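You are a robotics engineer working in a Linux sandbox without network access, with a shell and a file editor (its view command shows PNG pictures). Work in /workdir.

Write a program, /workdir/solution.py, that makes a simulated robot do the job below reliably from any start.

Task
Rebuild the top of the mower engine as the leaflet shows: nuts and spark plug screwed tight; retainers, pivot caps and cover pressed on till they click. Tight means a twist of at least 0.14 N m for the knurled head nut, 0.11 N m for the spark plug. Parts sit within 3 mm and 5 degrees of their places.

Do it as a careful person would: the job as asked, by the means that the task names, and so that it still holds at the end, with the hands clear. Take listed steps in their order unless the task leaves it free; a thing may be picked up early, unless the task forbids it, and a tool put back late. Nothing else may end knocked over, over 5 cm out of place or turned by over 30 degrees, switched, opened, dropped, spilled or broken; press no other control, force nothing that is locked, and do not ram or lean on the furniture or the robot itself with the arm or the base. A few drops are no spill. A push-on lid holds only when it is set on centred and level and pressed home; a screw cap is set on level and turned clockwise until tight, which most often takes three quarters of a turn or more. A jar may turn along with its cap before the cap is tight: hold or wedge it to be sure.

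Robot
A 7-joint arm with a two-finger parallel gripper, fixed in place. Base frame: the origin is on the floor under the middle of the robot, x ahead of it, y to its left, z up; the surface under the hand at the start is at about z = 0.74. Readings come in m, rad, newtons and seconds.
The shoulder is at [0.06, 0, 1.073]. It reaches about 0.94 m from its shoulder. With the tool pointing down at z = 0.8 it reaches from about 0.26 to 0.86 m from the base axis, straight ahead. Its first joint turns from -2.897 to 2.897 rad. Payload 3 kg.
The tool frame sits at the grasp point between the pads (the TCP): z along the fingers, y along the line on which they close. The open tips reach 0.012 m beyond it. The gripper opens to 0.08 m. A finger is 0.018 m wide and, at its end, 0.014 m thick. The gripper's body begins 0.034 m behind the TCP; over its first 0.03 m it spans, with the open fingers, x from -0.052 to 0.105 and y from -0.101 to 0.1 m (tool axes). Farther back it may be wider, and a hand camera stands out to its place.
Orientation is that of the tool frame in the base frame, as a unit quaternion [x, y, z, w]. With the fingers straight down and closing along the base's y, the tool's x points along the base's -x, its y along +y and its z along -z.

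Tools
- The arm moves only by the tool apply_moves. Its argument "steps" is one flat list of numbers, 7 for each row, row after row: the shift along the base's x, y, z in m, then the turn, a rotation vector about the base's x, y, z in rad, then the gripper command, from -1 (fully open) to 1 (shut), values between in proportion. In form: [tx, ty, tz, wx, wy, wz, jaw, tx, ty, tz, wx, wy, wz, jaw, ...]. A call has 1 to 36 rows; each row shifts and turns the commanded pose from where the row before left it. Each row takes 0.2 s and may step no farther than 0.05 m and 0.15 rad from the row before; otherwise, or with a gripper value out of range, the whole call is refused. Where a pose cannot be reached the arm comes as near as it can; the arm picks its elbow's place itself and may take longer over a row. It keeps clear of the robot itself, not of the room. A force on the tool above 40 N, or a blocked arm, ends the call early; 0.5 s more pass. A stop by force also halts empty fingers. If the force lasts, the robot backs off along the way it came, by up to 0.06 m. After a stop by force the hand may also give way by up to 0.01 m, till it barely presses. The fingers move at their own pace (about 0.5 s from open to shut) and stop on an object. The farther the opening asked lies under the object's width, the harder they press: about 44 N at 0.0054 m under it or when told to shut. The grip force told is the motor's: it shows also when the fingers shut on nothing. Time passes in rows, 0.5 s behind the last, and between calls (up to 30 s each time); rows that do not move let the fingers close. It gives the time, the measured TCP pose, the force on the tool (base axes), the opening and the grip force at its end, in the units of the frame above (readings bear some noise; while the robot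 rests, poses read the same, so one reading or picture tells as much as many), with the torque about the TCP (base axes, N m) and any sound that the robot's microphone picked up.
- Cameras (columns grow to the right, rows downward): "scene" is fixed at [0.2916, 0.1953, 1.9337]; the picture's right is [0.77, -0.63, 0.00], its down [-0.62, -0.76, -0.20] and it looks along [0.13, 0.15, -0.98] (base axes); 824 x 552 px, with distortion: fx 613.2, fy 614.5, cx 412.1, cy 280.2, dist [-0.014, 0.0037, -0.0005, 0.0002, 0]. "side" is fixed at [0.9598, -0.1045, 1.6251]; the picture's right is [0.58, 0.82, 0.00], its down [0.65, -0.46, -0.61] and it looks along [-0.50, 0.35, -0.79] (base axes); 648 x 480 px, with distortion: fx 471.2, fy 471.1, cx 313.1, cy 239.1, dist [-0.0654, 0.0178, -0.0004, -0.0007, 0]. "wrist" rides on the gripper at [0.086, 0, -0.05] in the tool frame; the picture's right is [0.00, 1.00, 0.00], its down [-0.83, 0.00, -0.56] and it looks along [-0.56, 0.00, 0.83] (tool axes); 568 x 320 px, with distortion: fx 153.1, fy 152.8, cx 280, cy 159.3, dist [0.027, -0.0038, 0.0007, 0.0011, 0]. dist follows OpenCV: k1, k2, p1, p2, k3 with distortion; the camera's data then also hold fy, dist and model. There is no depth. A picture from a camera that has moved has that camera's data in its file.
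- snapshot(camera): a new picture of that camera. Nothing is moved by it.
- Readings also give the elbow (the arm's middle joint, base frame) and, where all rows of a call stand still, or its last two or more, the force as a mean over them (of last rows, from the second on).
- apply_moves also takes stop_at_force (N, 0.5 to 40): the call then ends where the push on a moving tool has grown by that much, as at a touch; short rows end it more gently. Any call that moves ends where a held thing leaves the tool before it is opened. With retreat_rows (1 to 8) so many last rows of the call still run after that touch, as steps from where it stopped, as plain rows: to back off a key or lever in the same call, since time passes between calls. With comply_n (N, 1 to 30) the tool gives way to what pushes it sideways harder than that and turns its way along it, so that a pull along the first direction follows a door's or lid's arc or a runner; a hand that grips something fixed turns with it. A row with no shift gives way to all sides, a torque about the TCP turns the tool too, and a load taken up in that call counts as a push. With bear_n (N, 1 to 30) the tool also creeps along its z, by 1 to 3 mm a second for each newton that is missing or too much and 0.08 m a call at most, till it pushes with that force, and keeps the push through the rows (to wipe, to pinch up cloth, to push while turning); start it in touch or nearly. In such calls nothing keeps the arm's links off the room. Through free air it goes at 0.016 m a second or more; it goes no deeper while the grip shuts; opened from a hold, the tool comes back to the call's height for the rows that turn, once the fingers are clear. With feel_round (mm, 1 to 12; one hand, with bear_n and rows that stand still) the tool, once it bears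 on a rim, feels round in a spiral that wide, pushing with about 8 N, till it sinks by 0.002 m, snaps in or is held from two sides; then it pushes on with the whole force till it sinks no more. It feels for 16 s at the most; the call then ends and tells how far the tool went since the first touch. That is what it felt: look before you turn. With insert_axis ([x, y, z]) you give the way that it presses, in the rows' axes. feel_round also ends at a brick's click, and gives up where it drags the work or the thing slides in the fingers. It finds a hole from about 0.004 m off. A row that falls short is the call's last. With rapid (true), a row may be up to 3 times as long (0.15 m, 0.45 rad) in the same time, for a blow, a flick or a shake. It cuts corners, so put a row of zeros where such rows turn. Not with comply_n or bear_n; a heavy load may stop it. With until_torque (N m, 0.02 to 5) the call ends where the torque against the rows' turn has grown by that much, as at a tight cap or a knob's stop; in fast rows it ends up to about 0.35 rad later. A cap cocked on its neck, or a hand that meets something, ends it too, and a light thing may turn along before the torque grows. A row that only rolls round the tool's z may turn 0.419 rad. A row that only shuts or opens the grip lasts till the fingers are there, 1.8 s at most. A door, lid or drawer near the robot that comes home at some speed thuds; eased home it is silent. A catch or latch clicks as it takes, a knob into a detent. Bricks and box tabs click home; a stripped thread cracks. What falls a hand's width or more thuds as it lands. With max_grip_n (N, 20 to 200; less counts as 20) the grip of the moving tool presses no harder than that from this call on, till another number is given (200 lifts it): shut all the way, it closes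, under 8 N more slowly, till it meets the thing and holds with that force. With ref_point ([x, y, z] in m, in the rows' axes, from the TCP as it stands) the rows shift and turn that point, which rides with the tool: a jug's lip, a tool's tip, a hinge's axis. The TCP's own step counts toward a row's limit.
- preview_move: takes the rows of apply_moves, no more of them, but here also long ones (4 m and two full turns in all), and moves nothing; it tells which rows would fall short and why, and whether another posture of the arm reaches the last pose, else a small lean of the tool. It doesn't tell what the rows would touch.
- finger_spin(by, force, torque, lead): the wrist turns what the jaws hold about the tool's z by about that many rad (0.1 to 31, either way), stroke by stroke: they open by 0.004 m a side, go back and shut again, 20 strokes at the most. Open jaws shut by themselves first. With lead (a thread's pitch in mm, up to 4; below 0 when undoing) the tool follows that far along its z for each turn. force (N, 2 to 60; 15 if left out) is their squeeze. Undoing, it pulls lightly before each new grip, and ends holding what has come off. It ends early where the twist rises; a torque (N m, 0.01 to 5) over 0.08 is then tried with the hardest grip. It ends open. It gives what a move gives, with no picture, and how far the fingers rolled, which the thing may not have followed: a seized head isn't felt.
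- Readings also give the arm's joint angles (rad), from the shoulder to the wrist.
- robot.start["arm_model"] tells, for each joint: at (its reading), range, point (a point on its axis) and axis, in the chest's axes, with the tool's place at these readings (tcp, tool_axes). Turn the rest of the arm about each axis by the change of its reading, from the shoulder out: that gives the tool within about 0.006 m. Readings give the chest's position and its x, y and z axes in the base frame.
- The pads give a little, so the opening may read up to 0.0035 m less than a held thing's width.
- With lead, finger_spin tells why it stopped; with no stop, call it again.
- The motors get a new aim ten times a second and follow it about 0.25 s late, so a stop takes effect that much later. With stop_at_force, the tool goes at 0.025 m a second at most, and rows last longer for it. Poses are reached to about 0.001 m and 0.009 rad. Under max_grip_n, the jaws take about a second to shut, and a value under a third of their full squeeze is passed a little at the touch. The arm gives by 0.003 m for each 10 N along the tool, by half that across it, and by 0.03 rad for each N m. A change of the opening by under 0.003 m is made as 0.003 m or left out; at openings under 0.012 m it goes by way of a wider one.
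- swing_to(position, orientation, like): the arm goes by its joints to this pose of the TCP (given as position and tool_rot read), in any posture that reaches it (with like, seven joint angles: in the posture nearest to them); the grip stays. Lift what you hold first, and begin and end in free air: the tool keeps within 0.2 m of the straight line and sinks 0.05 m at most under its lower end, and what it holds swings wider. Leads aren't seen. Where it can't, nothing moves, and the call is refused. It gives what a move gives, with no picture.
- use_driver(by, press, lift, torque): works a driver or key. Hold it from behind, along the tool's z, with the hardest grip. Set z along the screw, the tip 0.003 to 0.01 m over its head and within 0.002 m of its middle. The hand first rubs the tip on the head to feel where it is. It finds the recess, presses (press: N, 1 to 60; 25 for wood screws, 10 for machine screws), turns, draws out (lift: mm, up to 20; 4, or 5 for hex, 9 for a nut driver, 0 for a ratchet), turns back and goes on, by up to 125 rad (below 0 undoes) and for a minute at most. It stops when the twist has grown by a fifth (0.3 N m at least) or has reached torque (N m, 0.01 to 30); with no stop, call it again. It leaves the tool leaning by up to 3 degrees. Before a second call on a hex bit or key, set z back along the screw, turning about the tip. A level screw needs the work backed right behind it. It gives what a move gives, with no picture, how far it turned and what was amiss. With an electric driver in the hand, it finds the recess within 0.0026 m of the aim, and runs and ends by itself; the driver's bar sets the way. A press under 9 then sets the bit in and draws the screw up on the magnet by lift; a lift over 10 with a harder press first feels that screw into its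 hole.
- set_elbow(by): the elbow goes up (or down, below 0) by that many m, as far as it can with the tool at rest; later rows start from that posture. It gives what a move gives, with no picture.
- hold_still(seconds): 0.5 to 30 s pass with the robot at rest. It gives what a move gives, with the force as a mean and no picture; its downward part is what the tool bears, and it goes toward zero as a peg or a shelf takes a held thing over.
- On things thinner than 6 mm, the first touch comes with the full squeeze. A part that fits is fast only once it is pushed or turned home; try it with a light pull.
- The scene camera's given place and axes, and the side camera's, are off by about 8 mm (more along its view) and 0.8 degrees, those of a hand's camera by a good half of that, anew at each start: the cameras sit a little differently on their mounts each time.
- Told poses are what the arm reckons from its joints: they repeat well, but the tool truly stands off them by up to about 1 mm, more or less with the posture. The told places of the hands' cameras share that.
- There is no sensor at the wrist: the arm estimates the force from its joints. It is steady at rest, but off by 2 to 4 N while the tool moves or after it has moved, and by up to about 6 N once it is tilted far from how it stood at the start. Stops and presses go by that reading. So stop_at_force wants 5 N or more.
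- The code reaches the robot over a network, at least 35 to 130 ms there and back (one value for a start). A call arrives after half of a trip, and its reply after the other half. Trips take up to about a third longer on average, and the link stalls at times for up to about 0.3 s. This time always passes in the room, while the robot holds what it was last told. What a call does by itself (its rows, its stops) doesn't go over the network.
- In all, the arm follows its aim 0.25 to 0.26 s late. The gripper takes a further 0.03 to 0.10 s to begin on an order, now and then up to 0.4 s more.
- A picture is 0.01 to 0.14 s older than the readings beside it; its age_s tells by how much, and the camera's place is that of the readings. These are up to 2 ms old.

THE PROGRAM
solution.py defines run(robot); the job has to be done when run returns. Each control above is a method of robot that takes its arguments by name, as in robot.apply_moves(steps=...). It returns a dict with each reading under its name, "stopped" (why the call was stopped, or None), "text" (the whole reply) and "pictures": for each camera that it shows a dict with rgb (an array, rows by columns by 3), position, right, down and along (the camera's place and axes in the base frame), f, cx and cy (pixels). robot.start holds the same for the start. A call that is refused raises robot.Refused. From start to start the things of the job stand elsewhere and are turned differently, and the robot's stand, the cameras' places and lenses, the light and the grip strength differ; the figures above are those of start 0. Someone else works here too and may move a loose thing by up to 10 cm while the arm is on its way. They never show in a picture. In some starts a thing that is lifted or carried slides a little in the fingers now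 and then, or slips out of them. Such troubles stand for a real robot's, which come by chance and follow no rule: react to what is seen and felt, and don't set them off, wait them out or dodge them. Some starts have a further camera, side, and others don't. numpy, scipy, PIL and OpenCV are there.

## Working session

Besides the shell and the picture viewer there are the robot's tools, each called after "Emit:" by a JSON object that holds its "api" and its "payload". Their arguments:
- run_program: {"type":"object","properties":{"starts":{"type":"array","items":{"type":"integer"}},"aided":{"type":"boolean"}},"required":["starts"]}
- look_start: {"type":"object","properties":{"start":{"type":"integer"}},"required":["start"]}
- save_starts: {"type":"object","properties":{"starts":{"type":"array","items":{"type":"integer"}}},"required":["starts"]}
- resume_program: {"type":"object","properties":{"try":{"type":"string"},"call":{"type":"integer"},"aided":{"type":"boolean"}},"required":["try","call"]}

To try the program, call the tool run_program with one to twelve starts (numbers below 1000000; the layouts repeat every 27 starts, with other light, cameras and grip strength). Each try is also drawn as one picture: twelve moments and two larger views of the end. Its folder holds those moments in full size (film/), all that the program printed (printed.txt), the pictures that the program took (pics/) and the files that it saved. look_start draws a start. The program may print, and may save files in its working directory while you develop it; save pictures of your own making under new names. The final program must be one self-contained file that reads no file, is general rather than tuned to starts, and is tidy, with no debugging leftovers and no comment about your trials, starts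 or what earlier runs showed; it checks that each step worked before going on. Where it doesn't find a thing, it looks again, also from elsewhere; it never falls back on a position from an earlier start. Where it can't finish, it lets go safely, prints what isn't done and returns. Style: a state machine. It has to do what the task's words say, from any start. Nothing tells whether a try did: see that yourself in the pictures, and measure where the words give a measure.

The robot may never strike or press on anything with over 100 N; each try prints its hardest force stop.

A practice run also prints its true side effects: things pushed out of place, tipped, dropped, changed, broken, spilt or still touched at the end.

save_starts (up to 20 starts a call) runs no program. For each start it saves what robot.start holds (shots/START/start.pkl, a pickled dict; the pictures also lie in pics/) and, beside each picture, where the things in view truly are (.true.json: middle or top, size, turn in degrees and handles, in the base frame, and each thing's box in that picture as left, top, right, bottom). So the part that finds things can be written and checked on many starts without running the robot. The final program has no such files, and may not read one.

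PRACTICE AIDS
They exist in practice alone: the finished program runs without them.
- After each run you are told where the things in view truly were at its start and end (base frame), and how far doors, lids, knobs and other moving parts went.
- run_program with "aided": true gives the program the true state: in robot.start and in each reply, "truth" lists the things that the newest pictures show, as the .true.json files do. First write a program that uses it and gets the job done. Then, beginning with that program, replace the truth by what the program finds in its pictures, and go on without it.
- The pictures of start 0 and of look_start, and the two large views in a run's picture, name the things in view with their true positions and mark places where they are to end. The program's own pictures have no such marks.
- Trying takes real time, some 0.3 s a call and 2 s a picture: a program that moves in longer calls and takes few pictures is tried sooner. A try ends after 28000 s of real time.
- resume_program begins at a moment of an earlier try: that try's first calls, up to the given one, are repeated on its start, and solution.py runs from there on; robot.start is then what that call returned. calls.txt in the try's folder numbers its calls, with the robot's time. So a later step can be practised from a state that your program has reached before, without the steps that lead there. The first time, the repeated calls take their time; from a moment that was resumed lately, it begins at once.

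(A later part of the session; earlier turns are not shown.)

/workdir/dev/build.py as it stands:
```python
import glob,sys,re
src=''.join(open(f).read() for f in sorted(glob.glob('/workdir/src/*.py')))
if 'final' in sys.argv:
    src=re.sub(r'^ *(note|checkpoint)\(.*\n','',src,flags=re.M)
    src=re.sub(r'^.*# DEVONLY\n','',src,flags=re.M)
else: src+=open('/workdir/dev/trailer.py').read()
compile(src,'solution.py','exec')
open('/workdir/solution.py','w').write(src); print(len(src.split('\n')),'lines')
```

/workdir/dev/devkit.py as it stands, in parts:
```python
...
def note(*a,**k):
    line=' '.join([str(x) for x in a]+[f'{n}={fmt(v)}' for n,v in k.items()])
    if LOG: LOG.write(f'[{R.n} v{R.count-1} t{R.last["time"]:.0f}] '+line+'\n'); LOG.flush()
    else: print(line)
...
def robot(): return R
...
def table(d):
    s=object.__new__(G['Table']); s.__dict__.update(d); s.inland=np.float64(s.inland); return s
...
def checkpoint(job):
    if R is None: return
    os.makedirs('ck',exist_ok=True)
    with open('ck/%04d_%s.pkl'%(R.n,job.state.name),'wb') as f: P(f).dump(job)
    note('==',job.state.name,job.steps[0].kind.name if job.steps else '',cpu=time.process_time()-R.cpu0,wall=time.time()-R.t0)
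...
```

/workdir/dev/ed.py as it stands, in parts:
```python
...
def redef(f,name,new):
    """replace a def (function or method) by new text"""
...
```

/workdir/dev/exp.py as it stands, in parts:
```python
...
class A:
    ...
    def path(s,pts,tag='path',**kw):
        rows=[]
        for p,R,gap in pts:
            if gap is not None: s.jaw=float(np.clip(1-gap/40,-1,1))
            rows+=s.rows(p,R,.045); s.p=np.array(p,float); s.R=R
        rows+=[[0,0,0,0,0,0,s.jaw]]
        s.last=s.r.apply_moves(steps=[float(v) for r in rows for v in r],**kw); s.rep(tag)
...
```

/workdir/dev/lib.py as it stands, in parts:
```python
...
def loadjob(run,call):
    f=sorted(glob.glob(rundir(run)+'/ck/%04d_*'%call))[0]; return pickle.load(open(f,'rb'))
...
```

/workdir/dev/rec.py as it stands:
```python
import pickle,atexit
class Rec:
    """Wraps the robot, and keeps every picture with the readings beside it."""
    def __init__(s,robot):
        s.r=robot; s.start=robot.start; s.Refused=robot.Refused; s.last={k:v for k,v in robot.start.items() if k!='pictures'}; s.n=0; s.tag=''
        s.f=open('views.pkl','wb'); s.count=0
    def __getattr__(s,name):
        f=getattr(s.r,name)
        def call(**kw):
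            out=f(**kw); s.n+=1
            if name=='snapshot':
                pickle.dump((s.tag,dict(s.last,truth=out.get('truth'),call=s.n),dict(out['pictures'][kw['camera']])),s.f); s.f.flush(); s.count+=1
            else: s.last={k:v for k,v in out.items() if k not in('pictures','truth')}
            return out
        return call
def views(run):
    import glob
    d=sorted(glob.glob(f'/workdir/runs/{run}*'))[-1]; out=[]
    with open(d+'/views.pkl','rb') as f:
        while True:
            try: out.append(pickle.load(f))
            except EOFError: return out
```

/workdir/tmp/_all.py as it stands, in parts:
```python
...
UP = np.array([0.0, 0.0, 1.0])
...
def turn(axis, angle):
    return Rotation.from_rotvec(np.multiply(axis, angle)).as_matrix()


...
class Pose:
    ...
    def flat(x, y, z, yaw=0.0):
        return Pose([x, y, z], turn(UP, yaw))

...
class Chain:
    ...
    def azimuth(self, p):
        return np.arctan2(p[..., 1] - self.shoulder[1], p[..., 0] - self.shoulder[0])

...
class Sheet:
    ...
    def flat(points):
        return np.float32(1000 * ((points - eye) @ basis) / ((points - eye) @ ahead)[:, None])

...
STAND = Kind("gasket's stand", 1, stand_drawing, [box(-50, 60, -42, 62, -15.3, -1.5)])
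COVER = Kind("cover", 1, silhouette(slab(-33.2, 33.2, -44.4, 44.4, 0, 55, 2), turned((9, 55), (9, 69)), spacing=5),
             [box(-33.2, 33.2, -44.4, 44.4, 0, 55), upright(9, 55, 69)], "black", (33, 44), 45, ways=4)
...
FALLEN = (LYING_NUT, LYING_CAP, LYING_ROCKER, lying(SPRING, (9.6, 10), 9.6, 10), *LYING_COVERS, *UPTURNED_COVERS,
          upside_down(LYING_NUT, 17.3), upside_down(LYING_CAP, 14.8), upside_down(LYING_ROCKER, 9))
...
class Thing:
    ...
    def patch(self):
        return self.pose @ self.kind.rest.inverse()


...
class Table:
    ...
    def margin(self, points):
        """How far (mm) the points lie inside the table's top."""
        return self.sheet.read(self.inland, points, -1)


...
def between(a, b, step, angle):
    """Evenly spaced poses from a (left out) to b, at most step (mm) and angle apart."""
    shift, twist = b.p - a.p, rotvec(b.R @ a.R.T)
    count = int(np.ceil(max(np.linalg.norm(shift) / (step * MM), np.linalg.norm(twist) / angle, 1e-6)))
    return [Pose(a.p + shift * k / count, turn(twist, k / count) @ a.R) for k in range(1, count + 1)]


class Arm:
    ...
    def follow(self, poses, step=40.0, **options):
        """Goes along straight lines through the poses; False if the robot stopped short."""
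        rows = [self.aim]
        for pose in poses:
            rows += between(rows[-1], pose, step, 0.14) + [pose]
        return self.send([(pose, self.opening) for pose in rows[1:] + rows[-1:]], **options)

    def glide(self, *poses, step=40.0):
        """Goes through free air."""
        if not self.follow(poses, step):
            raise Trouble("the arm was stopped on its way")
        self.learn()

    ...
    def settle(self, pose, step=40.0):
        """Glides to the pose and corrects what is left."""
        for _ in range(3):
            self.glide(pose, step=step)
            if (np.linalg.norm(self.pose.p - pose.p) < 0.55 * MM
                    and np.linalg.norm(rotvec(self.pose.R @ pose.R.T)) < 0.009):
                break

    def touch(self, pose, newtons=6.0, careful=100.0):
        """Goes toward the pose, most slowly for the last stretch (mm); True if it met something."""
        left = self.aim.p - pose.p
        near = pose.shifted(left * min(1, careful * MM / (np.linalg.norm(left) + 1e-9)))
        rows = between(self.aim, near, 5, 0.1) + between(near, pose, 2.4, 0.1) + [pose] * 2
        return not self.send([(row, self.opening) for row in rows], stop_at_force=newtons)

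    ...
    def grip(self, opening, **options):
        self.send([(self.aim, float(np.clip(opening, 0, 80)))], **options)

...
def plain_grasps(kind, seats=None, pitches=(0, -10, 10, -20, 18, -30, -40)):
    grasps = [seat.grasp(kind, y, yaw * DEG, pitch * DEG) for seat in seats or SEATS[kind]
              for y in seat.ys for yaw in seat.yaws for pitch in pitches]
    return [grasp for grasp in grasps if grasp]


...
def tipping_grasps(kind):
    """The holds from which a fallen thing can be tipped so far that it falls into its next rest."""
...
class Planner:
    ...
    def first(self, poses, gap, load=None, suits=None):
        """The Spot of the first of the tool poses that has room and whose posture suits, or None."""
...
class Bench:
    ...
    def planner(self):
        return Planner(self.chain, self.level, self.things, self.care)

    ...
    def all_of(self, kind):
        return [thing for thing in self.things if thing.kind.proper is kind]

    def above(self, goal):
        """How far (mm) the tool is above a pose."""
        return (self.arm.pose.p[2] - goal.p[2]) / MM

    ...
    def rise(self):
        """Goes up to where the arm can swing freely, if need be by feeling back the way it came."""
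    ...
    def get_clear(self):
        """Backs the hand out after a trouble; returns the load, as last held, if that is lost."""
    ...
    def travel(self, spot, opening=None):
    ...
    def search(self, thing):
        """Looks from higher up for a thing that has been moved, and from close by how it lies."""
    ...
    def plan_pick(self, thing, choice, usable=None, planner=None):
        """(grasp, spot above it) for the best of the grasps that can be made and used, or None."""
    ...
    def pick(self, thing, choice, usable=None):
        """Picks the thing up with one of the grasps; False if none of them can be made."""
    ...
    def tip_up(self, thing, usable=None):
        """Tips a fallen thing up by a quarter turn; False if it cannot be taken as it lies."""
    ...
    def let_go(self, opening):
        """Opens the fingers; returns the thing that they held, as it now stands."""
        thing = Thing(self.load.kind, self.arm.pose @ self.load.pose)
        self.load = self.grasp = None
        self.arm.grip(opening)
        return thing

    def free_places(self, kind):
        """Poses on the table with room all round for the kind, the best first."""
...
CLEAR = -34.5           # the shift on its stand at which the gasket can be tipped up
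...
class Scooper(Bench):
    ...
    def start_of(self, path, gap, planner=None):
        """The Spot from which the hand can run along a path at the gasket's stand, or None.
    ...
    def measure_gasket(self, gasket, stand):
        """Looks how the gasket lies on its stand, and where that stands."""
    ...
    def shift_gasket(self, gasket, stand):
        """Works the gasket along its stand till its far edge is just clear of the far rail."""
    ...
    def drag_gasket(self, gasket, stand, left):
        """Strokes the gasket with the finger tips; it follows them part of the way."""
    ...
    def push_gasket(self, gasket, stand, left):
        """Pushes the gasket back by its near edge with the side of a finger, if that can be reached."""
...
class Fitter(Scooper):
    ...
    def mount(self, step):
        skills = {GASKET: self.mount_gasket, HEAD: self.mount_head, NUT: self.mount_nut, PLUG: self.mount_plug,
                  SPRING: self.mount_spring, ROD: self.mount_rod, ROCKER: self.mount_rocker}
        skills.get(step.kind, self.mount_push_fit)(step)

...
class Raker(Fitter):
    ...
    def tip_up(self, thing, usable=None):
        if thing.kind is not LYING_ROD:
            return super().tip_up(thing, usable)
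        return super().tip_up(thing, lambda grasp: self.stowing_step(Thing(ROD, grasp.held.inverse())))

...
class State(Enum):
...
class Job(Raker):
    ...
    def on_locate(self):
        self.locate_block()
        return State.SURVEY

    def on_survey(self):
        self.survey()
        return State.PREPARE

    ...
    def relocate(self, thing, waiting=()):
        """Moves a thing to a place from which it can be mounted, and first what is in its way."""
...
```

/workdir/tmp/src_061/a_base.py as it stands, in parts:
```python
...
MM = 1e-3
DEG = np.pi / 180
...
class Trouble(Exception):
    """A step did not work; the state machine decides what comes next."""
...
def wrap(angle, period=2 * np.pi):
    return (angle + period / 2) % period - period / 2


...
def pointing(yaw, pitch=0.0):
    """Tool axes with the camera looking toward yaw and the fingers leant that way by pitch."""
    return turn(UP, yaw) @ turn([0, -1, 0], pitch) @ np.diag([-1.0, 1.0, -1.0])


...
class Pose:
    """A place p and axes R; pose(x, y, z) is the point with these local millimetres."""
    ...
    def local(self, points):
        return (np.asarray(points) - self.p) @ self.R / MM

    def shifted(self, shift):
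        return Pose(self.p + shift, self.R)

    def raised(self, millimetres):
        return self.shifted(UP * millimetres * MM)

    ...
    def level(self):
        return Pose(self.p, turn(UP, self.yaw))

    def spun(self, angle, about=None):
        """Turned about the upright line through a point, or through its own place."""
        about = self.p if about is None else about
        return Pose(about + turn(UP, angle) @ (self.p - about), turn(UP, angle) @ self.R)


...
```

```bash
cd /workdir && python - <<'E'
import sys; sys.path.insert(0,'/workdir/dev')
from ed import *
redef('ik','shift_gasket','''    def shift_gasket(self, gasket, stand):
        """Works the gasket along its stand till it is square and its far edge just clear of the far rail."""
        for _ in range(12):
            if self.measure_gasket(gasket, stand):
                twist = wrap(stand.pose.yaw - gasket.pose.yaw)
                askew = min(40 * abs(twist), 2)
                left = np.array([CLEAR - askew, 0, 0]) - stand.pose.local(gasket.pose.p) * [1, 1, 0]
                note("offset", left=left, yaw=-twist / DEG, tilt=gasket.pose.tilt / DEG)
                if not (-125 < left[0] < 58 and abs(left[1]) < 70):
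                    raise Trouble("the gasket is off its stand")
                if abs(twist) > 6.5 * DEG and abs(left[1]) < 20 and -50 < left[0] < 20:
                    self.drag_gasket(gasket, stand, np.zeros(3), np.clip(1.2 * twist, -0.35, 0.35))
                elif -3 < left[0] < 3.5 - askew and abs(left[1]) < 7:
                    return
                elif left[0] < 3.5 - askew or gasket.pose.tilt > 4 * DEG or not self.push_gasket(gasket, stand, left):
                    self.drag_gasket(gasket, stand, left)
        raise Trouble("the gasket does not slide on its stand")
''')
redef('ik','drag_gasket','''    def drag_gasket(self, gasket, stand, left, twist=0.0):
        """Strokes the gasket with the finger tips; it follows them part of the way.

        One that is perched on a single rail is stroked over that rail, which holds it level.
        """
        arm, (x, y, _) = self.arm, stand.pose.local(gasket.pose.p)
        perched, gap = not CLEAR - 6 < x < 22, 56.0 if twist else arm.SHUT
        stroke = stand.pose.R @ left * min(1.2, (22 if perched else 50) / (np.linalg.norm(left) + 1e-9)) * MM
        place = stand.pose(np.copysign(35, x), 10 + y / 2, 12) + stroke / 2 if perched else stand.pose(-30, 10, 12)
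        for yaw in (0, 180, 20, 160) if twist else (90, 60, 120, 30, 150, 0, 180):
            end = Pose(place, pointing(stand.pose.yaw + yaw * DEG + twist / 2))
            start = end.shifted(-stroke).spun(-twist)
            spot = self.start_of([start.raised(30), start, end], gap)
            if spot:
                break
        else:
            raise Trouble("the gasket is out of reach")
        self.travel(spot, gap)
        arm.settle(start.raised(9 + 3 * perched))
        if not arm.touch(start.raised(-4), 5):
            raise Trouble("the fingers did not find the gasket")
        note("gasket touch", above=self.above(end))
        down = min(self.above(end), 0.5) - 0.8
        arm.follow(between(start.raised(down), end.raised(down), 3, 0.04) if twist else [start.raised(down), end.raised(down)], 3)
        gasket.pose = gasket.pose.shifted(0.7 * stroke).spun(0.5 * twist)
        arm.glide(arm.aim.raised(15))
''')
E
grep -h "gasket touch" runs/05[56]*/notes.txt runs/06[12]*/notes.txt | grep -o "above=.*" | sort -t= -k2 -g | uniq -c | tr '\n' ' '; grep -h "offset left" runs/05[56]*/notes.txt runs/06[12]*/notes.txt | grep -o "yaw=.*" | sort -t= -k2 -g | sed -n '1,4p;$p' | tr '\n' ' ';  grep -h "offset left" runs/05[56]*/notes.txt runs/06[12]*/notes.txt | grep -o "yaw=.*" | sort -t= -k2 -g | tail -5; sed -n 60,117p src/a_base.py
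```

```text
      2 above=-0.30       1 above=-0.20       5 above=-0.10       7 above=-0.00      18 above=0.00      32 above=0.10      21 above=0.20      13 above=0.30       6 above=0.40       1 above=0.60 yaw=-4.9 yaw=-3.8 yaw=-3.6 yaw=-3.0 yaw=1.97 yaw=1.67
yaw=1.68
yaw=1.68
yaw=1.77
yaw=1.97


class Pose:
    """A place p and axes R; pose(x, y, z) is the point with these local millimetres."""

    def __init__(self, p, R=np.eye(3)):
        self.p, self.R = np.array(p, float), np.array(R, float)

    @staticmethod
    def flat(x, y, z, yaw=0.0):
        return Pose([x, y, z], turn(UP, yaw))

    @property
    def yaw(self):
        return np.arctan2(self.R[1, 0] - self.R[0, 1], self.R[0, 0] + self.R[1, 1])

    @property
    def tilt(self):
        return np.arccos(np.clip(self.R[2, 2], -1, 1))

    def __call__(self, x=0.0, y=0.0, z=0.0):
        return self.p + self.R @ [x, y, z] * MM

    def __matmul__(self, other):
        return Pose(self.p + self.R @ other.p, self.R @ other.R)

    def inverse(self):
        return Pose(-self.R.T @ self.p, self.R.T)

    def points(self, local):
        return self.p + np.asarray(local) @ self.R.T * MM

    def local(self, points):
        return (np.asarray(points) - self.p) @ self.R / MM

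    def shifted(self, shift):
        return Pose(self.p + shift, self.R)

    def raised(self, millimetres):
        return self.shifted(UP * millimetres * MM)

    def moved(self, x=0.0, y=0.0, z=0.0, yaw=0.0):
        return Pose(self(x, y, z), self.R @ turn(UP, yaw))

    def level(self):
        return Pose(self.p, turn(UP, self.yaw))

    def spun(self, angle, about=None):
        """Turned about the upright line through a point, or through its own place."""
        about = self.p if about is None else about
        return Pose(about + turn(UP, angle) @ (self.p - about), turn(UP, angle) @ self.R)


def apart(a, b):
    """Horizontal distance in millimetres."""
    return float(np.linalg.norm((np.asarray(a) - b)[:2])) / MM
```

```bash
cd /workdir && cat > tmp/hook_cover.py <<'E'
job.on_locate(); job.on_survey()
checkpoint(job)
dice=np.random.default_rng(int(abs(job.deck.p[0])*1e5)+int(job.arm.mount[0]*1e7)%1000)
_take=Job.take_gasket; _n=[0]
def take(self,g):
    _take(self,g); _n[0]+=1
    if _n[0]>1: return
    st,=self.all_of(STAND)
    h=dice.choice([-20,-10,0,20]); dx=dice.choice([0,0,25,45,65])
    self.arm.glide(self.arm.aim.shifted(st.pose.R@[dx,0,0]*MM)); self.arm.glide(self.arm.aim.raised(h+10*(dx>0))); note('DROP AT',40+h,dx)
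    self.arm.grip(14); self.arm.robot.hold_still(seconds=2.0); self.arm.grip(0)
    raise Trouble('test drop')
Job.take_gasket=take
_check=Job.on_check
def check(self):
    s=_check(self); note('GASKET DONE'); return State.DONE
Job.on_check=check; Job.PATIENCE=4
job.state=State.PREPARE; job.run()
job.kept_free=[]
for k in range(2):
  try:
    c,=job.all_of(COVER)
    if c.kind is not COVER: break
    if not job.pick(c,plain_grasps(COVER)): note('NOPICK'); break
    job.rise()
    for poses in job.free_places(COVER):
        p=poses[0].p
        if job.table.margin(p[None])[0]<130: continue
        spot=job.planner.first([Pose(p+dice.uniform(.12,.16)*UP,pointing(job.chain.azimuth(p)+y+dice.uniform(-1,1),-dice.uniform(45,85)*DEG)@turn([0,0,1],dice.choice([0,1.57]))) for y in (0,0,0,0,0,0,np.pi,np.pi,1.5,-1.5)],job.arm.gap,job.load)
        if spot: break
    job.travel(spot)
    lost=job.let_go(80); job.arm.robot.hold_still(seconds=2.0); job.get_clear()
    lost.pose = Pose.flat(*lost.patch.p[:2], job.level, lost.patch.yaw) @ lost.kind.rest
    job.loose.append(lost); checkpoint(job)
    job.search(lost); note('FOUND',lost.kind.rest.tilt/DEG,lost.kind.half)
    for _ in range(4):
      for t in [t for t in job.all_of(COVER) if t.kind.righted]:
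        checkpoint(job); ok=job.tip_up(t); note('TIPUP',ok,[x.kind.rest.tilt/DEG for x in job.all_of(COVER)])
        if not ok: job.relocate(t)
  except (Trouble,ValueError) as e:
    note('TROUBLE',e); job.get_clear()
    if job.load: break
checkpoint(job)
job.rise()
job.state=State.DONE
E
cp tmp/hook_cover.py tmp/hook.py; python dev/build.py
cat > tmp/c3.py <<'E'
import sys,time; sys.path.insert(0,'/workdir/dev')
from lib import *
for run,call in (('062_start0',154),('062_start3',140),('062_start9',138),('062_start10',127),('062_start13',220)):
    job=loadjob(run,call); c,=job.all_of(COVER)
    c.kind=[k for k in FALLEN if k.proper is COVER and k.half==c.kind.half][0]
    t0=time.time(); job.chain.effort=0
    print(run,c.kind.half,bool(job.plan_pick(c,tipping_grasps(c.kind))),bool(job.plan_pick(c,plain_grasps(c.kind))),time.time()-t0)
E
python tmp/c3.py
```

```text
2876 lines
062_start0 (44.4, 42) True True 0.10250496864318848
062_start3 (33.2, 50) True True 0.12636423110961914
062_start9 (33.2, 28) False True 0.0933680534362793
062_start10 (44.4, 42) True True 0.11204385757446289
062_start13 (33.2, 50) False False 0.16876673698425293
```

Emit:
{"api": "run_program", "payload": {"starts": [0,3,9,10,14,19,20,22], "aided": true}}

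```text
start 0: the program ran to its end; ended at 508 s after 275 calls; force stops 0; side effects: eng cover on the floor; picture: runs/063_start0/film.png
truly, at the start (base frame, m): copper head gasket middle [0.352, 0.639, 0.755], turned -45.0 degrees; cylinder head middle [0.282, 0.479, 0.78], turned 61.0 degrees; push rod middle [0.792, 0.309, 0.808], turned -55.0 degrees; valve spring middle [0.792, 0.112, 0.75], turned -63.0 degrees; rocker arm middle [0.493, 0.662, 0.745], turned -95.0 degrees; push rod middle [0.821, 0.265, 0.808], turned -55.0 degrees; valve spring middle [0.622, 0.263, 0.75], turned -72.0 degrees; rocker arm middle [0.112, 0.561, 0.745], turned -97.0 degrees; knurled head nut middle [0.645, 0.06, 0.749], turned 83.0 degrees; knurled head nut middle [0.571, 0.204, 0.749], turned 74.0 degrees; knurled head nut middle [0.703, 0.12, 0.749], turned -41.0 degrees; knurled head nut middle [0.389, 0.279, 0.749], turned 146.0 degrees; spark plug middle [0.472, 0.281, 0.75], turned -160.0 degrees; spring retainer middle [0.594, 0.497, 0.744], turned -80.0 degrees; spring retainer middle [0.773, 0.195, 0.744], turned 91.0 degrees; red pivot cap middle [0.69, 0.368, 0.748], turned 101.0 degrees
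truly, at the end (base frame, m): copper head gasket middle [0.492, 0.422, 0.901], turned -45.0 degrees; cylinder head middle [0.282, 0.479, 0.78], turned 61.0 degrees; push rod middle [0.792, 0.309, 0.808], turned -55.0 degrees; valve spring middle [0.792, 0.112, 0.75], turned -63.0 degrees; rocker arm middle [0.493, 0.662, 0.745], turned -95.0 degrees; push rod middle [0.821, 0.265, 0.808], turned -55.0 degrees; valve spring middle [0.622, 0.263, 0.75], turned -72.0 degrees; rocker arm middle [0.112, 0.561, 0.745], turned -97.0 degrees; knurled head nut middle [0.645, 0.06, 0.749], turned 83.0 degrees; knurled head nut middle [0.571, 0.204, 0.749], turned 74.0 degrees; knurled head nut middle [0.703, 0.12, 0.749], turned -41.0 degrees; knurled head nut middle [0.389, 0.279, 0.749], turned 146.0 degrees; spark plug middle [0.472, 0.281, 0.75], turned -160.0 degrees; spring retainer middle [0.594, 0.497, 0.744], turned -80.0 degrees; spring retainer middle [0.773, 0.195, 0.744], turned 91.0 degrees; red pivot cap middle [0.69, 0.368, 0.748], turned 101.0 degrees
Trouble: test drop.

start 3: the program ran to its end; ended at 532 s after 277 calls; force stops 0; side effects: none; picture: runs/063_start3/film.png
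truly, at the start (base frame, m): copper head gasket middle [0.325, 0.631, 0.755], turned -38.0 degrees; cylinder head middle [0.169, 0.53, 0.78], turned 110.0 degrees; push rod middle [0.677, 0.316, 0.808], turned -46.0 degrees; valve spring middle [0.6, 0.103, 0.75], turned 57.0 degrees; rocker arm middle [0.244, 0.834, 0.745], turned 172.0 degrees; push rod middle [0.712, 0.277, 0.808], turned -46.0 degrees; valve spring middle [0.673, 0.481, 0.75], turned -108.0 degrees; rocker arm middle [0.407, 0.706, 0.745], turned 1.0 degrees; knurled head nut middle [0.539, 0.266, 0.749], turned -26.0 degrees; knurled head nut middle [0.514, 0.223, 0.749], turned 132.0 degrees; knurled head nut middle [0.703, -0.018, 0.749], turned 86.0 degrees; knurled head nut middle [0.553, 0.21, 0.749], turned 41.0 degrees; spark plug middle [0.45, 0.205, 0.75], turned -124.0 degrees; spring retainer middle [0.557, 0.576, 0.744], turned 118.0 degrees; spring retainer middle [0.755, 0.442, 0.744], turned 97.0 degrees; red pivot cap middle [0.589, 0.148, 0.748], turned 51.0 degrees
truly, at the end (base frame, m): copper head gasket middle [0.457, 0.458, 0.901], turned -45.0 degrees; cylinder head middle [0.169, 0.53, 0.78], turned 110.0 degrees; push rod middle [0.677, 0.316, 0.808], turned -46.0 degrees; valve spring middle [0.6, 0.103, 0.75], turned 57.0 degrees; rocker arm middle [0.244, 0.834, 0.745], turned 172.0 degrees; push rod middle [0.712, 0.277, 0.808], turned -46.0 degrees; valve spring middle [0.673, 0.481, 0.75], turned -108.0 degrees; rocker arm middle [0.407, 0.706, 0.745], turned 1.0 degrees; knurled head nut middle [0.539, 0.266, 0.749], turned -26.0 degrees; knurled head nut middle [0.514, 0.223, 0.749], turned 132.0 degrees; knurled head nut middle [0.703, -0.018, 0.749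], turned 86.0 degrees; knurled head nut middle [0.553, 0.21, 0.749], turned 41.0 degrees; spark plug middle [0.45, 0.205, 0.75], turned -124.0 degrees; spring retainer middle [0.557, 0.576, 0.744], turned 118.0 degrees; spring retainer middle [0.755, 0.442, 0.744], turned 97.0 degrees; red pivot cap middle [0.589, 0.148, 0.748], turned 51.0 degrees
Trouble: test drop.

start 9: the program ran to its end; ended at 377 s after 203 calls; force stops 0; side effects: none; picture: runs/063_start9/film.png
truly, at the start (base frame, m): copper head gasket middle [0.533, 0.176, 0.755], turned -79.0 degrees; cylinder head middle [0.364, 0.159, 0.78], turned -87.0 degrees; push rod middle [0.546, -0.356, 0.808], turned -89.0 degrees; valve spring middle [0.485, -0.241, 0.75], turned -3.0 degrees; rocker arm middle [0.649, 0.096, 0.745], turned -96.0 degrees; push rod middle [0.546, -0.409, 0.808], turned -89.0 degrees; valve spring middle [0.389, -0.338, 0.75], turned 164.0 degrees; rocker arm middle [0.583, 0.465, 0.745], turned 134.0 degrees; knurled head nut middle [0.339, -0.302, 0.749], turned -1.0 degrees; knurled head nut middle [0.36, -0.153, 0.749], turned -87.0 degrees; knurled head nut middle [0.4, -0.421, 0.749], turned 173.0 degrees; knurled head nut middle [0.361, -0.473, 0.749], turned -94.0 degrees; spark plug middle [0.426, -0.294, 0.75], turned 140.0 degrees; spring retainer middle [0.645, -0.373, 0.744], turned 100.0 degrees; spring retainer middle [0.463, -0.428, 0.744], turned -1.0 degrees; red pivot cap middle [0.343, -0.072, 0.748], turned -42.0 degrees
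truly, at the end (base frame, m): copper head gasket middle [0.496, -0.049, 0.901], turned -90.0 degrees; cylinder head middle [0.364, 0.159, 0.78], turned -87.0 degrees; push rod middle [0.546, -0.356, 0.808], turned -89.0 degrees; valve spring middle [0.485, -0.241, 0.75], turned -3.0 degrees; rocker arm middle [0.649, 0.096, 0.745], turned -96.0 degrees; push rod middle [0.546, -0.409, 0.808], turned -89.0 degrees; valve spring middle [0.389, -0.338, 0.75], turned 164.0 degrees; rocker arm middle [0.583, 0.465, 0.745], turned 134.0 degrees; knurled head nut middle [0.339, -0.302, 0.749], turned -1.0 degrees; knurled head nut middle [0.36, -0.153, 0.749], turned -87.0 degrees; knurled head nut middle [0.4, -0.421, 0.749], turned 173.0 degrees; knurled head nut middle [0.361, -0.473, 0.749], turned -94.0 degrees; spark plug middle [0.426, -0.294, 0.75], turned 140.0 degrees; spring retainer middle [0.645, -0.373, 0.744], turned 100.0 degrees; spring retainer middle [0.463, -0.428, 0.744], turned -1.0 degrees; red pivot cap middle [0.343, -0.072, 0.748], turned -42.0 degrees
Trouble: test drop.

start 10: the program ran to its end; ended at 328 s after 189 calls; force stops 0; side effects: eng cover on the floor; picture: runs/063_start10/film.png
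truly, at the start (base frame, m): copper head gasket middle [0.556, -0.05, 0.755], turned -103.0 degrees; cylinder head middle [0.307, -0.076, 0.78], turned 99.0 degrees; push rod middle [0.5, -0.568, 0.808], turned -87.0 degrees; valve spring middle [0.314, -0.55, 0.75], turned 172.0 degrees; rocker arm middle [0.512, 0.128, 0.745], turned -49.0 degrees; push rod middle [0.502, -0.62, 0.808], turned -87.0 degrees; valve spring middle [0.436, -0.504, 0.75], turned 170.0 degrees; rocker arm middle [0.286, 0.123, 0.745], turned 109.0 degrees; knurled head nut middle [0.29, -0.431, 0.749], turned -64.0 degrees; knurled head nut middle [0.339, -0.607, 0.749], turned -117.0 degrees; knurled head nut middle [0.598, -0.304, 0.749], turned -92.0 degrees; knurled head nut middle [0.428, -0.649, 0.749], turned 131.0 degrees; spark plug middle [0.585, -0.248, 0.75], turned -81.0 degrees; spring retainer middle [0.337, -0.708, 0.744], turned 5.0 degrees; spring retainer middle [0.265, -0.639, 0.744], turned 127.0 degrees; red pivot cap middle [0.264, -0.278, 0.748], turned -62.0 degrees
truly, at the end (base frame, m): copper head gasket middle [0.447, -0.301, 0.901], turned -90.0 degrees; cylinder head middle [0.307, -0.076, 0.78], turned 99.0 degrees; push rod middle [0.5, -0.568, 0.808], turned -87.0 degrees; valve spring middle [0.314, -0.55, 0.75], turned 172.0 degrees; rocker arm middle [0.512, 0.128, 0.745], turned -49.0 degrees; push rod middle [0.502, -0.62, 0.808], turned -87.0 degrees; valve spring middle [0.436, -0.504, 0.75], turned 170.0 degrees; rocker arm middle [0.286, 0.123, 0.745], turned 109.0 degrees; knurled head nut middle [0.29, -0.431, 0.749], turned -64.0 degrees; knurled head nut middle [0.339, -0.607, 0.749], turned -117.0 degrees; knurled head nut middle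 [0.598, -0.304, 0.749], turned -92.0 degrees; knurled head nut middle [0.428, -0.649, 0.749], turned 131.0 degrees; spark plug middle [0.585, -0.248, 0.75], turned -81.0 degrees; spring retainer middle [0.337, -0.708, 0.744], turned 5.0 degrees; spring retainer middle [0.265, -0.639, 0.744], turned 127.0 degrees; red pivot cap middle [0.264, -0.278, 0.748], turned -62.0 degrees
Trouble: test drop.

start 14: the program ran to its end; ended at 402 s after 218 calls; force stops 0; side effects: none; picture: runs/063_start14/film.png
truly, at the start (base frame, m): copper head gasket middle [0.362, 0.642, 0.755], turned -51.0 degrees; cylinder head middle [0.196, 0.55, 0.78], turned -101.0 degrees; push rod middle [0.698, 0.239, 0.808], turned -52.0 degrees; valve spring middle [0.582, 0.303, 0.75], turned 174.0 degrees; rocker arm middle [0.147, 0.755, 0.745], turned -154.0 degrees; push rod middle [0.729, 0.197, 0.808], turned -52.0 degrees; valve spring middle [0.829, 0.155, 0.75], turned -177.0 degrees; rocker arm middle [0.237, 0.753, 0.745], turned -96.0 degrees; knurled head nut middle [0.547, 0.199, 0.749], turned 156.0 degrees; knurled head nut middle [0.586, 0.093, 0.749], turned 91.0 degrees; knurled head nut middle [0.577, 0.154, 0.749], turned -144.0 degrees; knurled head nut middle [0.591, 0.232, 0.749], turned -25.0 degrees; spark plug middle [0.511, 0.127, 0.75], turned -65.0 degrees; spring retainer middle [0.838, 0.257, 0.744], turned 70.0 degrees; spring retainer middle [0.829, 0.343, 0.744], turned 171.0 degrees; red pivot cap middle [0.361, 0.365, 0.748], turned -65.0 degrees
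truly, at the end (base frame, m): copper head gasket middle [0.312, 0.559, 0.755], turned -51.0 degrees; cylinder head middle [0.732, 0.031, 0.78], turned -87.0 degrees; push rod middle [0.698, 0.239, 0.808], turned -52.0 degrees; valve spring middle [0.582, 0.303, 0.75], turned 174.0 degrees; rocker arm middle [-0.029, 0.75, 0.745], turned -84.0 degrees; push rod middle [0.729, 0.197, 0.808], turned -52.0 degrees; valve spring middle [0.829, 0.155, 0.75], turned -177.0 degrees; rocker arm middle [0.237, 0.753, 0.745], turned -96.0 degrees; knurled head nut middle [0.547, 0.199, 0.749], turned 156.0 degrees; knurled head nut middle [0.586, 0.093, 0.749], turned 91.0 degrees; knurled head nut middle [0.577, 0.154, 0.749], turned -144.0 degrees; knurled head nut middle [0.591, 0.232, 0.749], turned -25.0 degrees; spark plug middle [0.511, 0.127, 0.75], turned -65.0 degrees; spring retainer middle [0.838, 0.257, 0.744], turned 70.0 degrees; spring retainer middle [0.829, 0.343, 0.744], turned 171.0 degrees; red pivot cap middle [0.361, 0.365, 0.748], turned -65.0 degrees
Trouble: test drop.
Trouble: the gasket is out of reach.
Trouble: the gasket is out of reach.
Trouble: the gasket is out of reach.
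Trouble: the gasket is out of reach.
Not done: gasket, head, nut, nut, nut, nut, spark plug, spring, spring, retainer, retainer, push rod, push rod, rocker, rocker, pivot cap, pivot cap, cover.

start 19: the program ran to its end; ended at 355 s after 195 calls; force stops 0; side effects: none; picture: runs/063_start19/film.png
truly, at the start (base frame, m): copper head gasket middle [0.595, -0.213, 0.755], turned -147.0 degrees; cylinder head middle [0.474, -0.12, 0.78], turned -131.0 degrees; push rod middle [0.309, -0.704, 0.808], turned -136.0 degrees; valve spring middle [0.191, -0.418, 0.75], turned 165.0 degrees; rocker arm middle [0.537, -0.296, 0.745], turned -126.0 degrees; push rod middle [0.27, -0.74, 0.808], turned -136.0 degrees; valve spring middle [0.195, -0.344, 0.75], turned -168.0 degrees; rocker arm middle [0.492, -0.56, 0.745], turned -178.0 degrees; knurled head nut middle [0.276, -0.24, 0.749], turned -124.0 degrees; knurled head nut middle [0.524, -0.472, 0.749], turned -41.0 degrees; knurled head nut middle [0.119, -0.564, 0.749], turned 39.0 degrees; knurled head nut middle [0.137, -0.431, 0.749], turned 41.0 degrees; spark plug middle [0.1, -0.408, 0.75], turned 135.0 degrees; spring retainer middle [0.059, -0.481, 0.744], turned 36.0 degrees; spring retainer middle [0.031, -0.529, 0.744], turned -33.0 degrees; red pivot cap middle [0.156, -0.575, 0.748], turned 135.0 degrees
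truly, at the end (base frame, m): copper head gasket middle [0.387, -0.386, 0.901], turned -135.0 degrees; cylinder head middle [0.474, -0.12, 0.78], turned -131.0 degrees; push rod middle [0.309, -0.704, 0.808], turned -136.0 degrees; valve spring middle [0.191, -0.418, 0.75], turned 165.0 degrees; rocker arm middle [0.537, -0.296, 0.745], turned -126.0 degrees; push rod middle [0.27, -0.74, 0.808], turned -136.0 degrees; valve spring middle [0.195, -0.344, 0.75], turned -168.0 degrees; rocker arm middle [0.492, -0.56, 0.745], turned -178.0 degrees; knurled head nut middle [0.276, -0.24, 0.749], turned -124.0 degrees; knurled head nut middle [0.524, -0.472, 0.749], turned -41.0 degrees; knurled head nut middle [0.119, -0.564, 0.749], turned 39.0 degrees; knurled head nut middle [0.137, -0.431, 0.749], turned 41.0 degrees; spark plug middle [0.1, -0.408, 0.75], turned 135.0 degrees; spring retainer middle [0.059, -0.481, 0.744], turned 36.0 degrees; spring retainer middle [0.031, -0.529, 0.744], turned -33.0 degrees; red pivot cap middle [0.156, -0.575, 0.748], turned 135.0 degrees
Trouble: test drop.

start 20: the program ran to its end; ended at 586 s after 305 calls; force stops 0; side effects: none; picture: runs/063_start20/film.png
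truly, at the start (base frame, m): copper head gasket middle [0.442, 0.572, 0.755], turned -40.0 degrees; cylinder head middle [0.098, 0.498, 0.78], turned -85.0 degrees; push rod middle [0.697, 0.157, 0.808], turned -45.0 degrees; valve spring middle [0.408, 0.469, 0.75], turned 51.0 degrees; rocker arm middle [0.167, 0.6, 0.745], turned 41.0 degrees; push rod middle [0.734, 0.119, 0.808], turned -45.0 degrees; valve spring middle [0.597, 0.228, 0.75], turned -21.0 degrees; rocker arm middle [0.354, 0.673, 0.745], turned 167.0 degrees; knurled head nut middle [0.689, 0.269, 0.749], turned -95.0 degrees; knurled head nut middle [0.854, 0.125, 0.749], turned 176.0 degrees; knurled head nut middle [0.57, 0.032, 0.749], turned -157.0 degrees; knurled head nut middle [0.575, 0.156, 0.749], turned 96.0 degrees; spark plug middle [0.749, 0.175, 0.75], turned -135.0 degrees; spring retainer middle [0.568, -0.041, 0.744], turned -89.0 degrees; spring retainer middle [0.798, 0.064, 0.744], turned -121.0 degrees; red pivot cap middle [0.283, 0.329, 0.748], turned 159.0 degrees
truly, at the end (base frame, m): copper head gasket middle [0.457, 0.316, 0.901], turned -45.0 degrees; cylinder head middle [0.098, 0.498, 0.78], turned -84.0 degrees; push rod middle [0.697, 0.157, 0.808], turned -45.0 degrees; valve spring middle [0.408, 0.469, 0.75], turned 51.0 degrees; rocker arm middle [0.15, 0.606, 0.745], turned 36.0 degrees; push rod middle [0.734, 0.119, 0.808], turned -45.0 degrees; valve spring middle [0.597, 0.228, 0.75], turned -21.0 degrees; rocker arm middle [0.031, 0.669, 0.745], turned -178.0 degrees; knurled head nut middle [0.689, 0.269, 0.749], turned -95.0 degrees; knurled head nut middle [0.854, 0.125, 0.749], turned 176.0 degrees; knurled head nut middle [0.57, 0.032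, 0.749], turned -157.0 degrees; knurled head nut middle [0.575, 0.156, 0.749], turned 96.0 degrees; spark plug middle [0.749, 0.175, 0.75], turned -135.0 degrees; spring retainer middle [0.568, -0.041, 0.744], turned -89.0 degrees; spring retainer middle [0.798, 0.064, 0.744], turned -121.0 degrees; red pivot cap middle [0.283, 0.329, 0.748], turned 159.0 degrees
Trouble: test drop.

start 22: the program ran to its end; ended at 513 s after 260 calls; force stops 0; side effects: eng cover on the floor; picture: runs/063_start22/film.png
truly, at the start (base frame, m): copper head gasket middle [0.171, 0.592, 0.755], turned -44.0 degrees; cylinder head middle [0.001, 0.665, 0.78], turned 40.0 degrees; push rod middle [0.58, 0.331, 0.808], turned -13.0 degrees; valve spring middle [0.393, 0.147, 0.75], turned 37.0 degrees; rocker arm middle [0.268, 0.657, 0.745], turned -126.0 degrees; push rod middle [0.631, 0.318, 0.808], turned -13.0 degrees; valve spring middle [0.421, 0.316, 0.75], turned -4.0 degrees; rocker arm middle [0.135, 0.774, 0.745], turned -21.0 degrees; knurled head nut middle [0.543, 0.085, 0.749], turned -165.0 degrees; knurled head nut middle [0.465, 0.288, 0.749], turned 32.0 degrees; knurled head nut middle [0.213, 0.307, 0.749], turned -20.0 degrees; knurled head nut middle [0.308, 0.245, 0.749], turned -125.0 degrees; spark plug middle [0.674, 0.37, 0.75], turned 45.0 degrees; spring retainer middle [0.517, 0.23, 0.744], turned 177.0 degrees; spring retainer middle [0.464, 0.501, 0.744], turned -167.0 degrees; red pivot cap middle [0.578, 0.117, 0.748], turned -64.0 degrees
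truly, at the end (base frame, m): copper head gasket middle [0.315, 0.458, 0.901], turned -44.0 degrees; cylinder head middle [0.689, 0.172, 0.78], turned -75.0 degrees; push rod middle [0.58, 0.331, 0.808], turned -13.0 degrees; valve spring middle [0.393, 0.147, 0.75], turned 37.0 degrees; rocker arm middle [0.268, 0.657, 0.745], turned -126.0 degrees; push rod middle [0.631, 0.318, 0.808], turned -13.0 degrees; valve spring middle [0.421, 0.316, 0.75], turned -4.0 degrees; rocker arm middle [0.135, 0.774, 0.745], turned -21.0 degrees; knurled head nut middle [0.543, 0.085, 0.749], turned -165.0 degrees; knurled head nut middle [0.465, 0.288, 0.749], turned 32.0 degrees; knurled head nut middle [0.213, 0.307, 0.749], turned -20.0 degrees; knurled head nut middle [0.308, 0.245, 0.749], turned -125.0 degrees; spark plug middle [0.674, 0.37, 0.75], turned 45.0 degrees; spring retainer middle [0.517, 0.23, 0.744], turned 177.0 degrees; spring retainer middle [0.464, 0.501, 0.744], turned -167.0 degrees; red pivot cap middle [0.578, 0.117, 0.748], turned -64.0 degrees
Trouble: test drop.
```

```bash
cd /workdir; ls runs | tail -12; for r in runs/063_*; do echo == $r; grep -h "FOUND\|TIPUP\|TROUBLE\|grip cover\|not done\|Not done" $r/notes.txt | cut -c1-220 | head -30; done
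```

```text
062_start14
062_start19
062_start3
062_start9
063_start0
063_start10
063_start14
063_start19
063_start20
063_start22
063_start3
063_start9
== runs/063_start0
[74 v16 t134] grip cover gap=17.2 force=43.9 miss=(-0.60,-0.00,0.09) cost=15.0
[124 v23 t216] TROUBLE test drop 
[201 v35 t353] grip cover gap=67.0 force=44.3 miss=(-0.35,-0.00,-0.10) cost=0.00
[221 v38 t399] FOUND 89.99999999999999 (44.4, 28)
[228 v39 t411] grip cover gap=20.5 force=43.8 miss=(0.16,0.00,-0.38) cost=35.3
[250 v42 t455] TIPUP True [np.float64(0.0)]
[261 v43 t475] grip cover gap=67.0 force=44.1 miss=(0.30,0.00,0.30) cost=0.00
[273 v44 t502] TROUBLE the cover is not where it was
== runs/063_start10
[88 v20 t154] TROUBLE test drop 
[176 v32 t300] grip cover gap=66.9 force=43.4 miss=(-0.22,0.00,-0.44) cost=5.0
[186 v33 t320] TROUBLE the cover is not where it was
[187 v33 t323] TROUBLE not enough values to unpack (expected 1, got 0)
== runs/063_start14
[131 v23 t234] TROUBLE test drop 
[158 v26 t283] TROUBLE the gasket is out of reach 
[161 v27 t288] TROUBLE the gasket is out of reach 
[198 v36 t365] TROUBLE the gasket is out of reach 
[201 v37 t370] TROUBLE the gasket is out of reach 
[213 v38 t391] grip cover gap=66.8 force=34.9 miss=(-0.20,0.00,-0.20) cost=0.00
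[214 v38 t393] TROUBLE the arm was stopped on its way
[216 v38 t397] TROUBLE not enough values to unpack (expected 1, got 0)
== runs/063_start19
[98 v21 t171] TROUBLE test drop 
[142 v29 t252] grip cover gap=67.0 force=33.2 miss=(-0.13,0.00,-0.20) cost=0.00
[158 v32 t282] FOUND 89.99999999999999 (44.4, 28)
[158 v32 t282] TIPUP False [np.float64(89.99999999999999)]
[168 v33 t301] grip cover gap=55.6 force=32.8 miss=(0.14,-0.00,0.30) cost=0.00
[186 v34 t332] grip cover gap=20.4 force=32.6 miss=(-0.20,0.00,0.27) cost=35.3
[191 v34 t345] TROUBLE the arm was stopped on its way
[193 v34 t350] TROUBLE not enough values to unpack (expected 1, got 0)
== runs/063_start20
[123 v23 t222] TROUBLE test drop 
[187 v33 t343] grip cover gap=66.9 force=30.4 miss=(-0.21,0.00,-0.30) cost=0.00
[207 v36 t387] FOUND 180.0 (33.2, 44)
[217 v37 t406] grip cover gap=2.7 force=30.1 miss=(0.32,-0.00,-0.41) cost=20.0
[240 v40 t460] TIPUP True [np.float64(89.99999999999999)]
[252 v41 t480] grip cover gap=17.1 force=30.1 miss=(-0.64,0.00,-0.36) cost=35.3
[275 v44 t526] TIPUP True [np.float64(0.0)]
[283 v45 t539] grip cover gap=66.9 force=29.8 miss=(0.02,-0.00,0.80) cost=0.00
[304 v48 t582] FOUND 0.0 (33, 44)
== runs/063_start22
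[122 v22 t230] TROUBLE test drop 
[179 v31 t340] grip cover gap=67.0 force=35.0 miss=(-0.29,0.00,-0.25) cost=5.0
[199 v34 t387] FOUND 89.99999999999999 (44.4, 28)
[199 v34 t387] TIPUP False [np.float64(89.99999999999999)]
[207 v35 t405] grip cover gap=55.4 force=34.6 miss=(-0.06,0.00,-0.46) cost=9.0
[224 v36 t435] grip cover gap=20.2 force=35.2 miss=(-0.52,0.00,0.06) cost=35.3
[245 v39 t482] TIPUP True [np.float64(0.0)]
[253 v40 t499] grip cover gap=67.0 force=35.6 miss=(0.01,0.00,0.10) cost=0.00
[257 v40 t508] TROUBLE a swing was stopped
== runs/063_start3
[107 v22 t187] TROUBLE test drop 
[173 v32 t311] grip cover gap=66.8 force=43.0 miss=(-0.33,-0.00,-0.40) cost=0.00
[193 v35 t356] FOUND 89.99999999999999 (44.4, 28)
[193 v35 t356] TIPUP False [np.float64(89.99999999999999)]
[204 v36 t378] grip cover gap=55.2 force=43.2 miss=(0.21,0.00,-0.30) cost=0.00
[224 v37 t418] grip cover gap=20.0 force=42.7 miss=(-0.07,-0.00,0.26) cost=35.3
[246 v40 t462] TIPUP True [np.float64(0.0)]
[256 v41 t481] grip cover gap=66.8 force=43.1 miss=(-0.05,-0.00,0.00) cost=0.00
[276 v44 t527] FOUND 0.0 (33, 44)
== runs/063_start9
[103 v21 t184] TROUBLE test drop 
[157 v30 t284] grip cover gap=66.9 force=44.0 miss=(0.44,0.00,-0.20) cost=0.00
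[177 v33 t326] FOUND 0.0 (33, 44)
[186 v34 t340] grip cover gap=66.9 force=43.7 miss=(0.29,0.00,0.20) cost=0.00
[202 v37 t372] FOUND 0.0 (33, 44)
```

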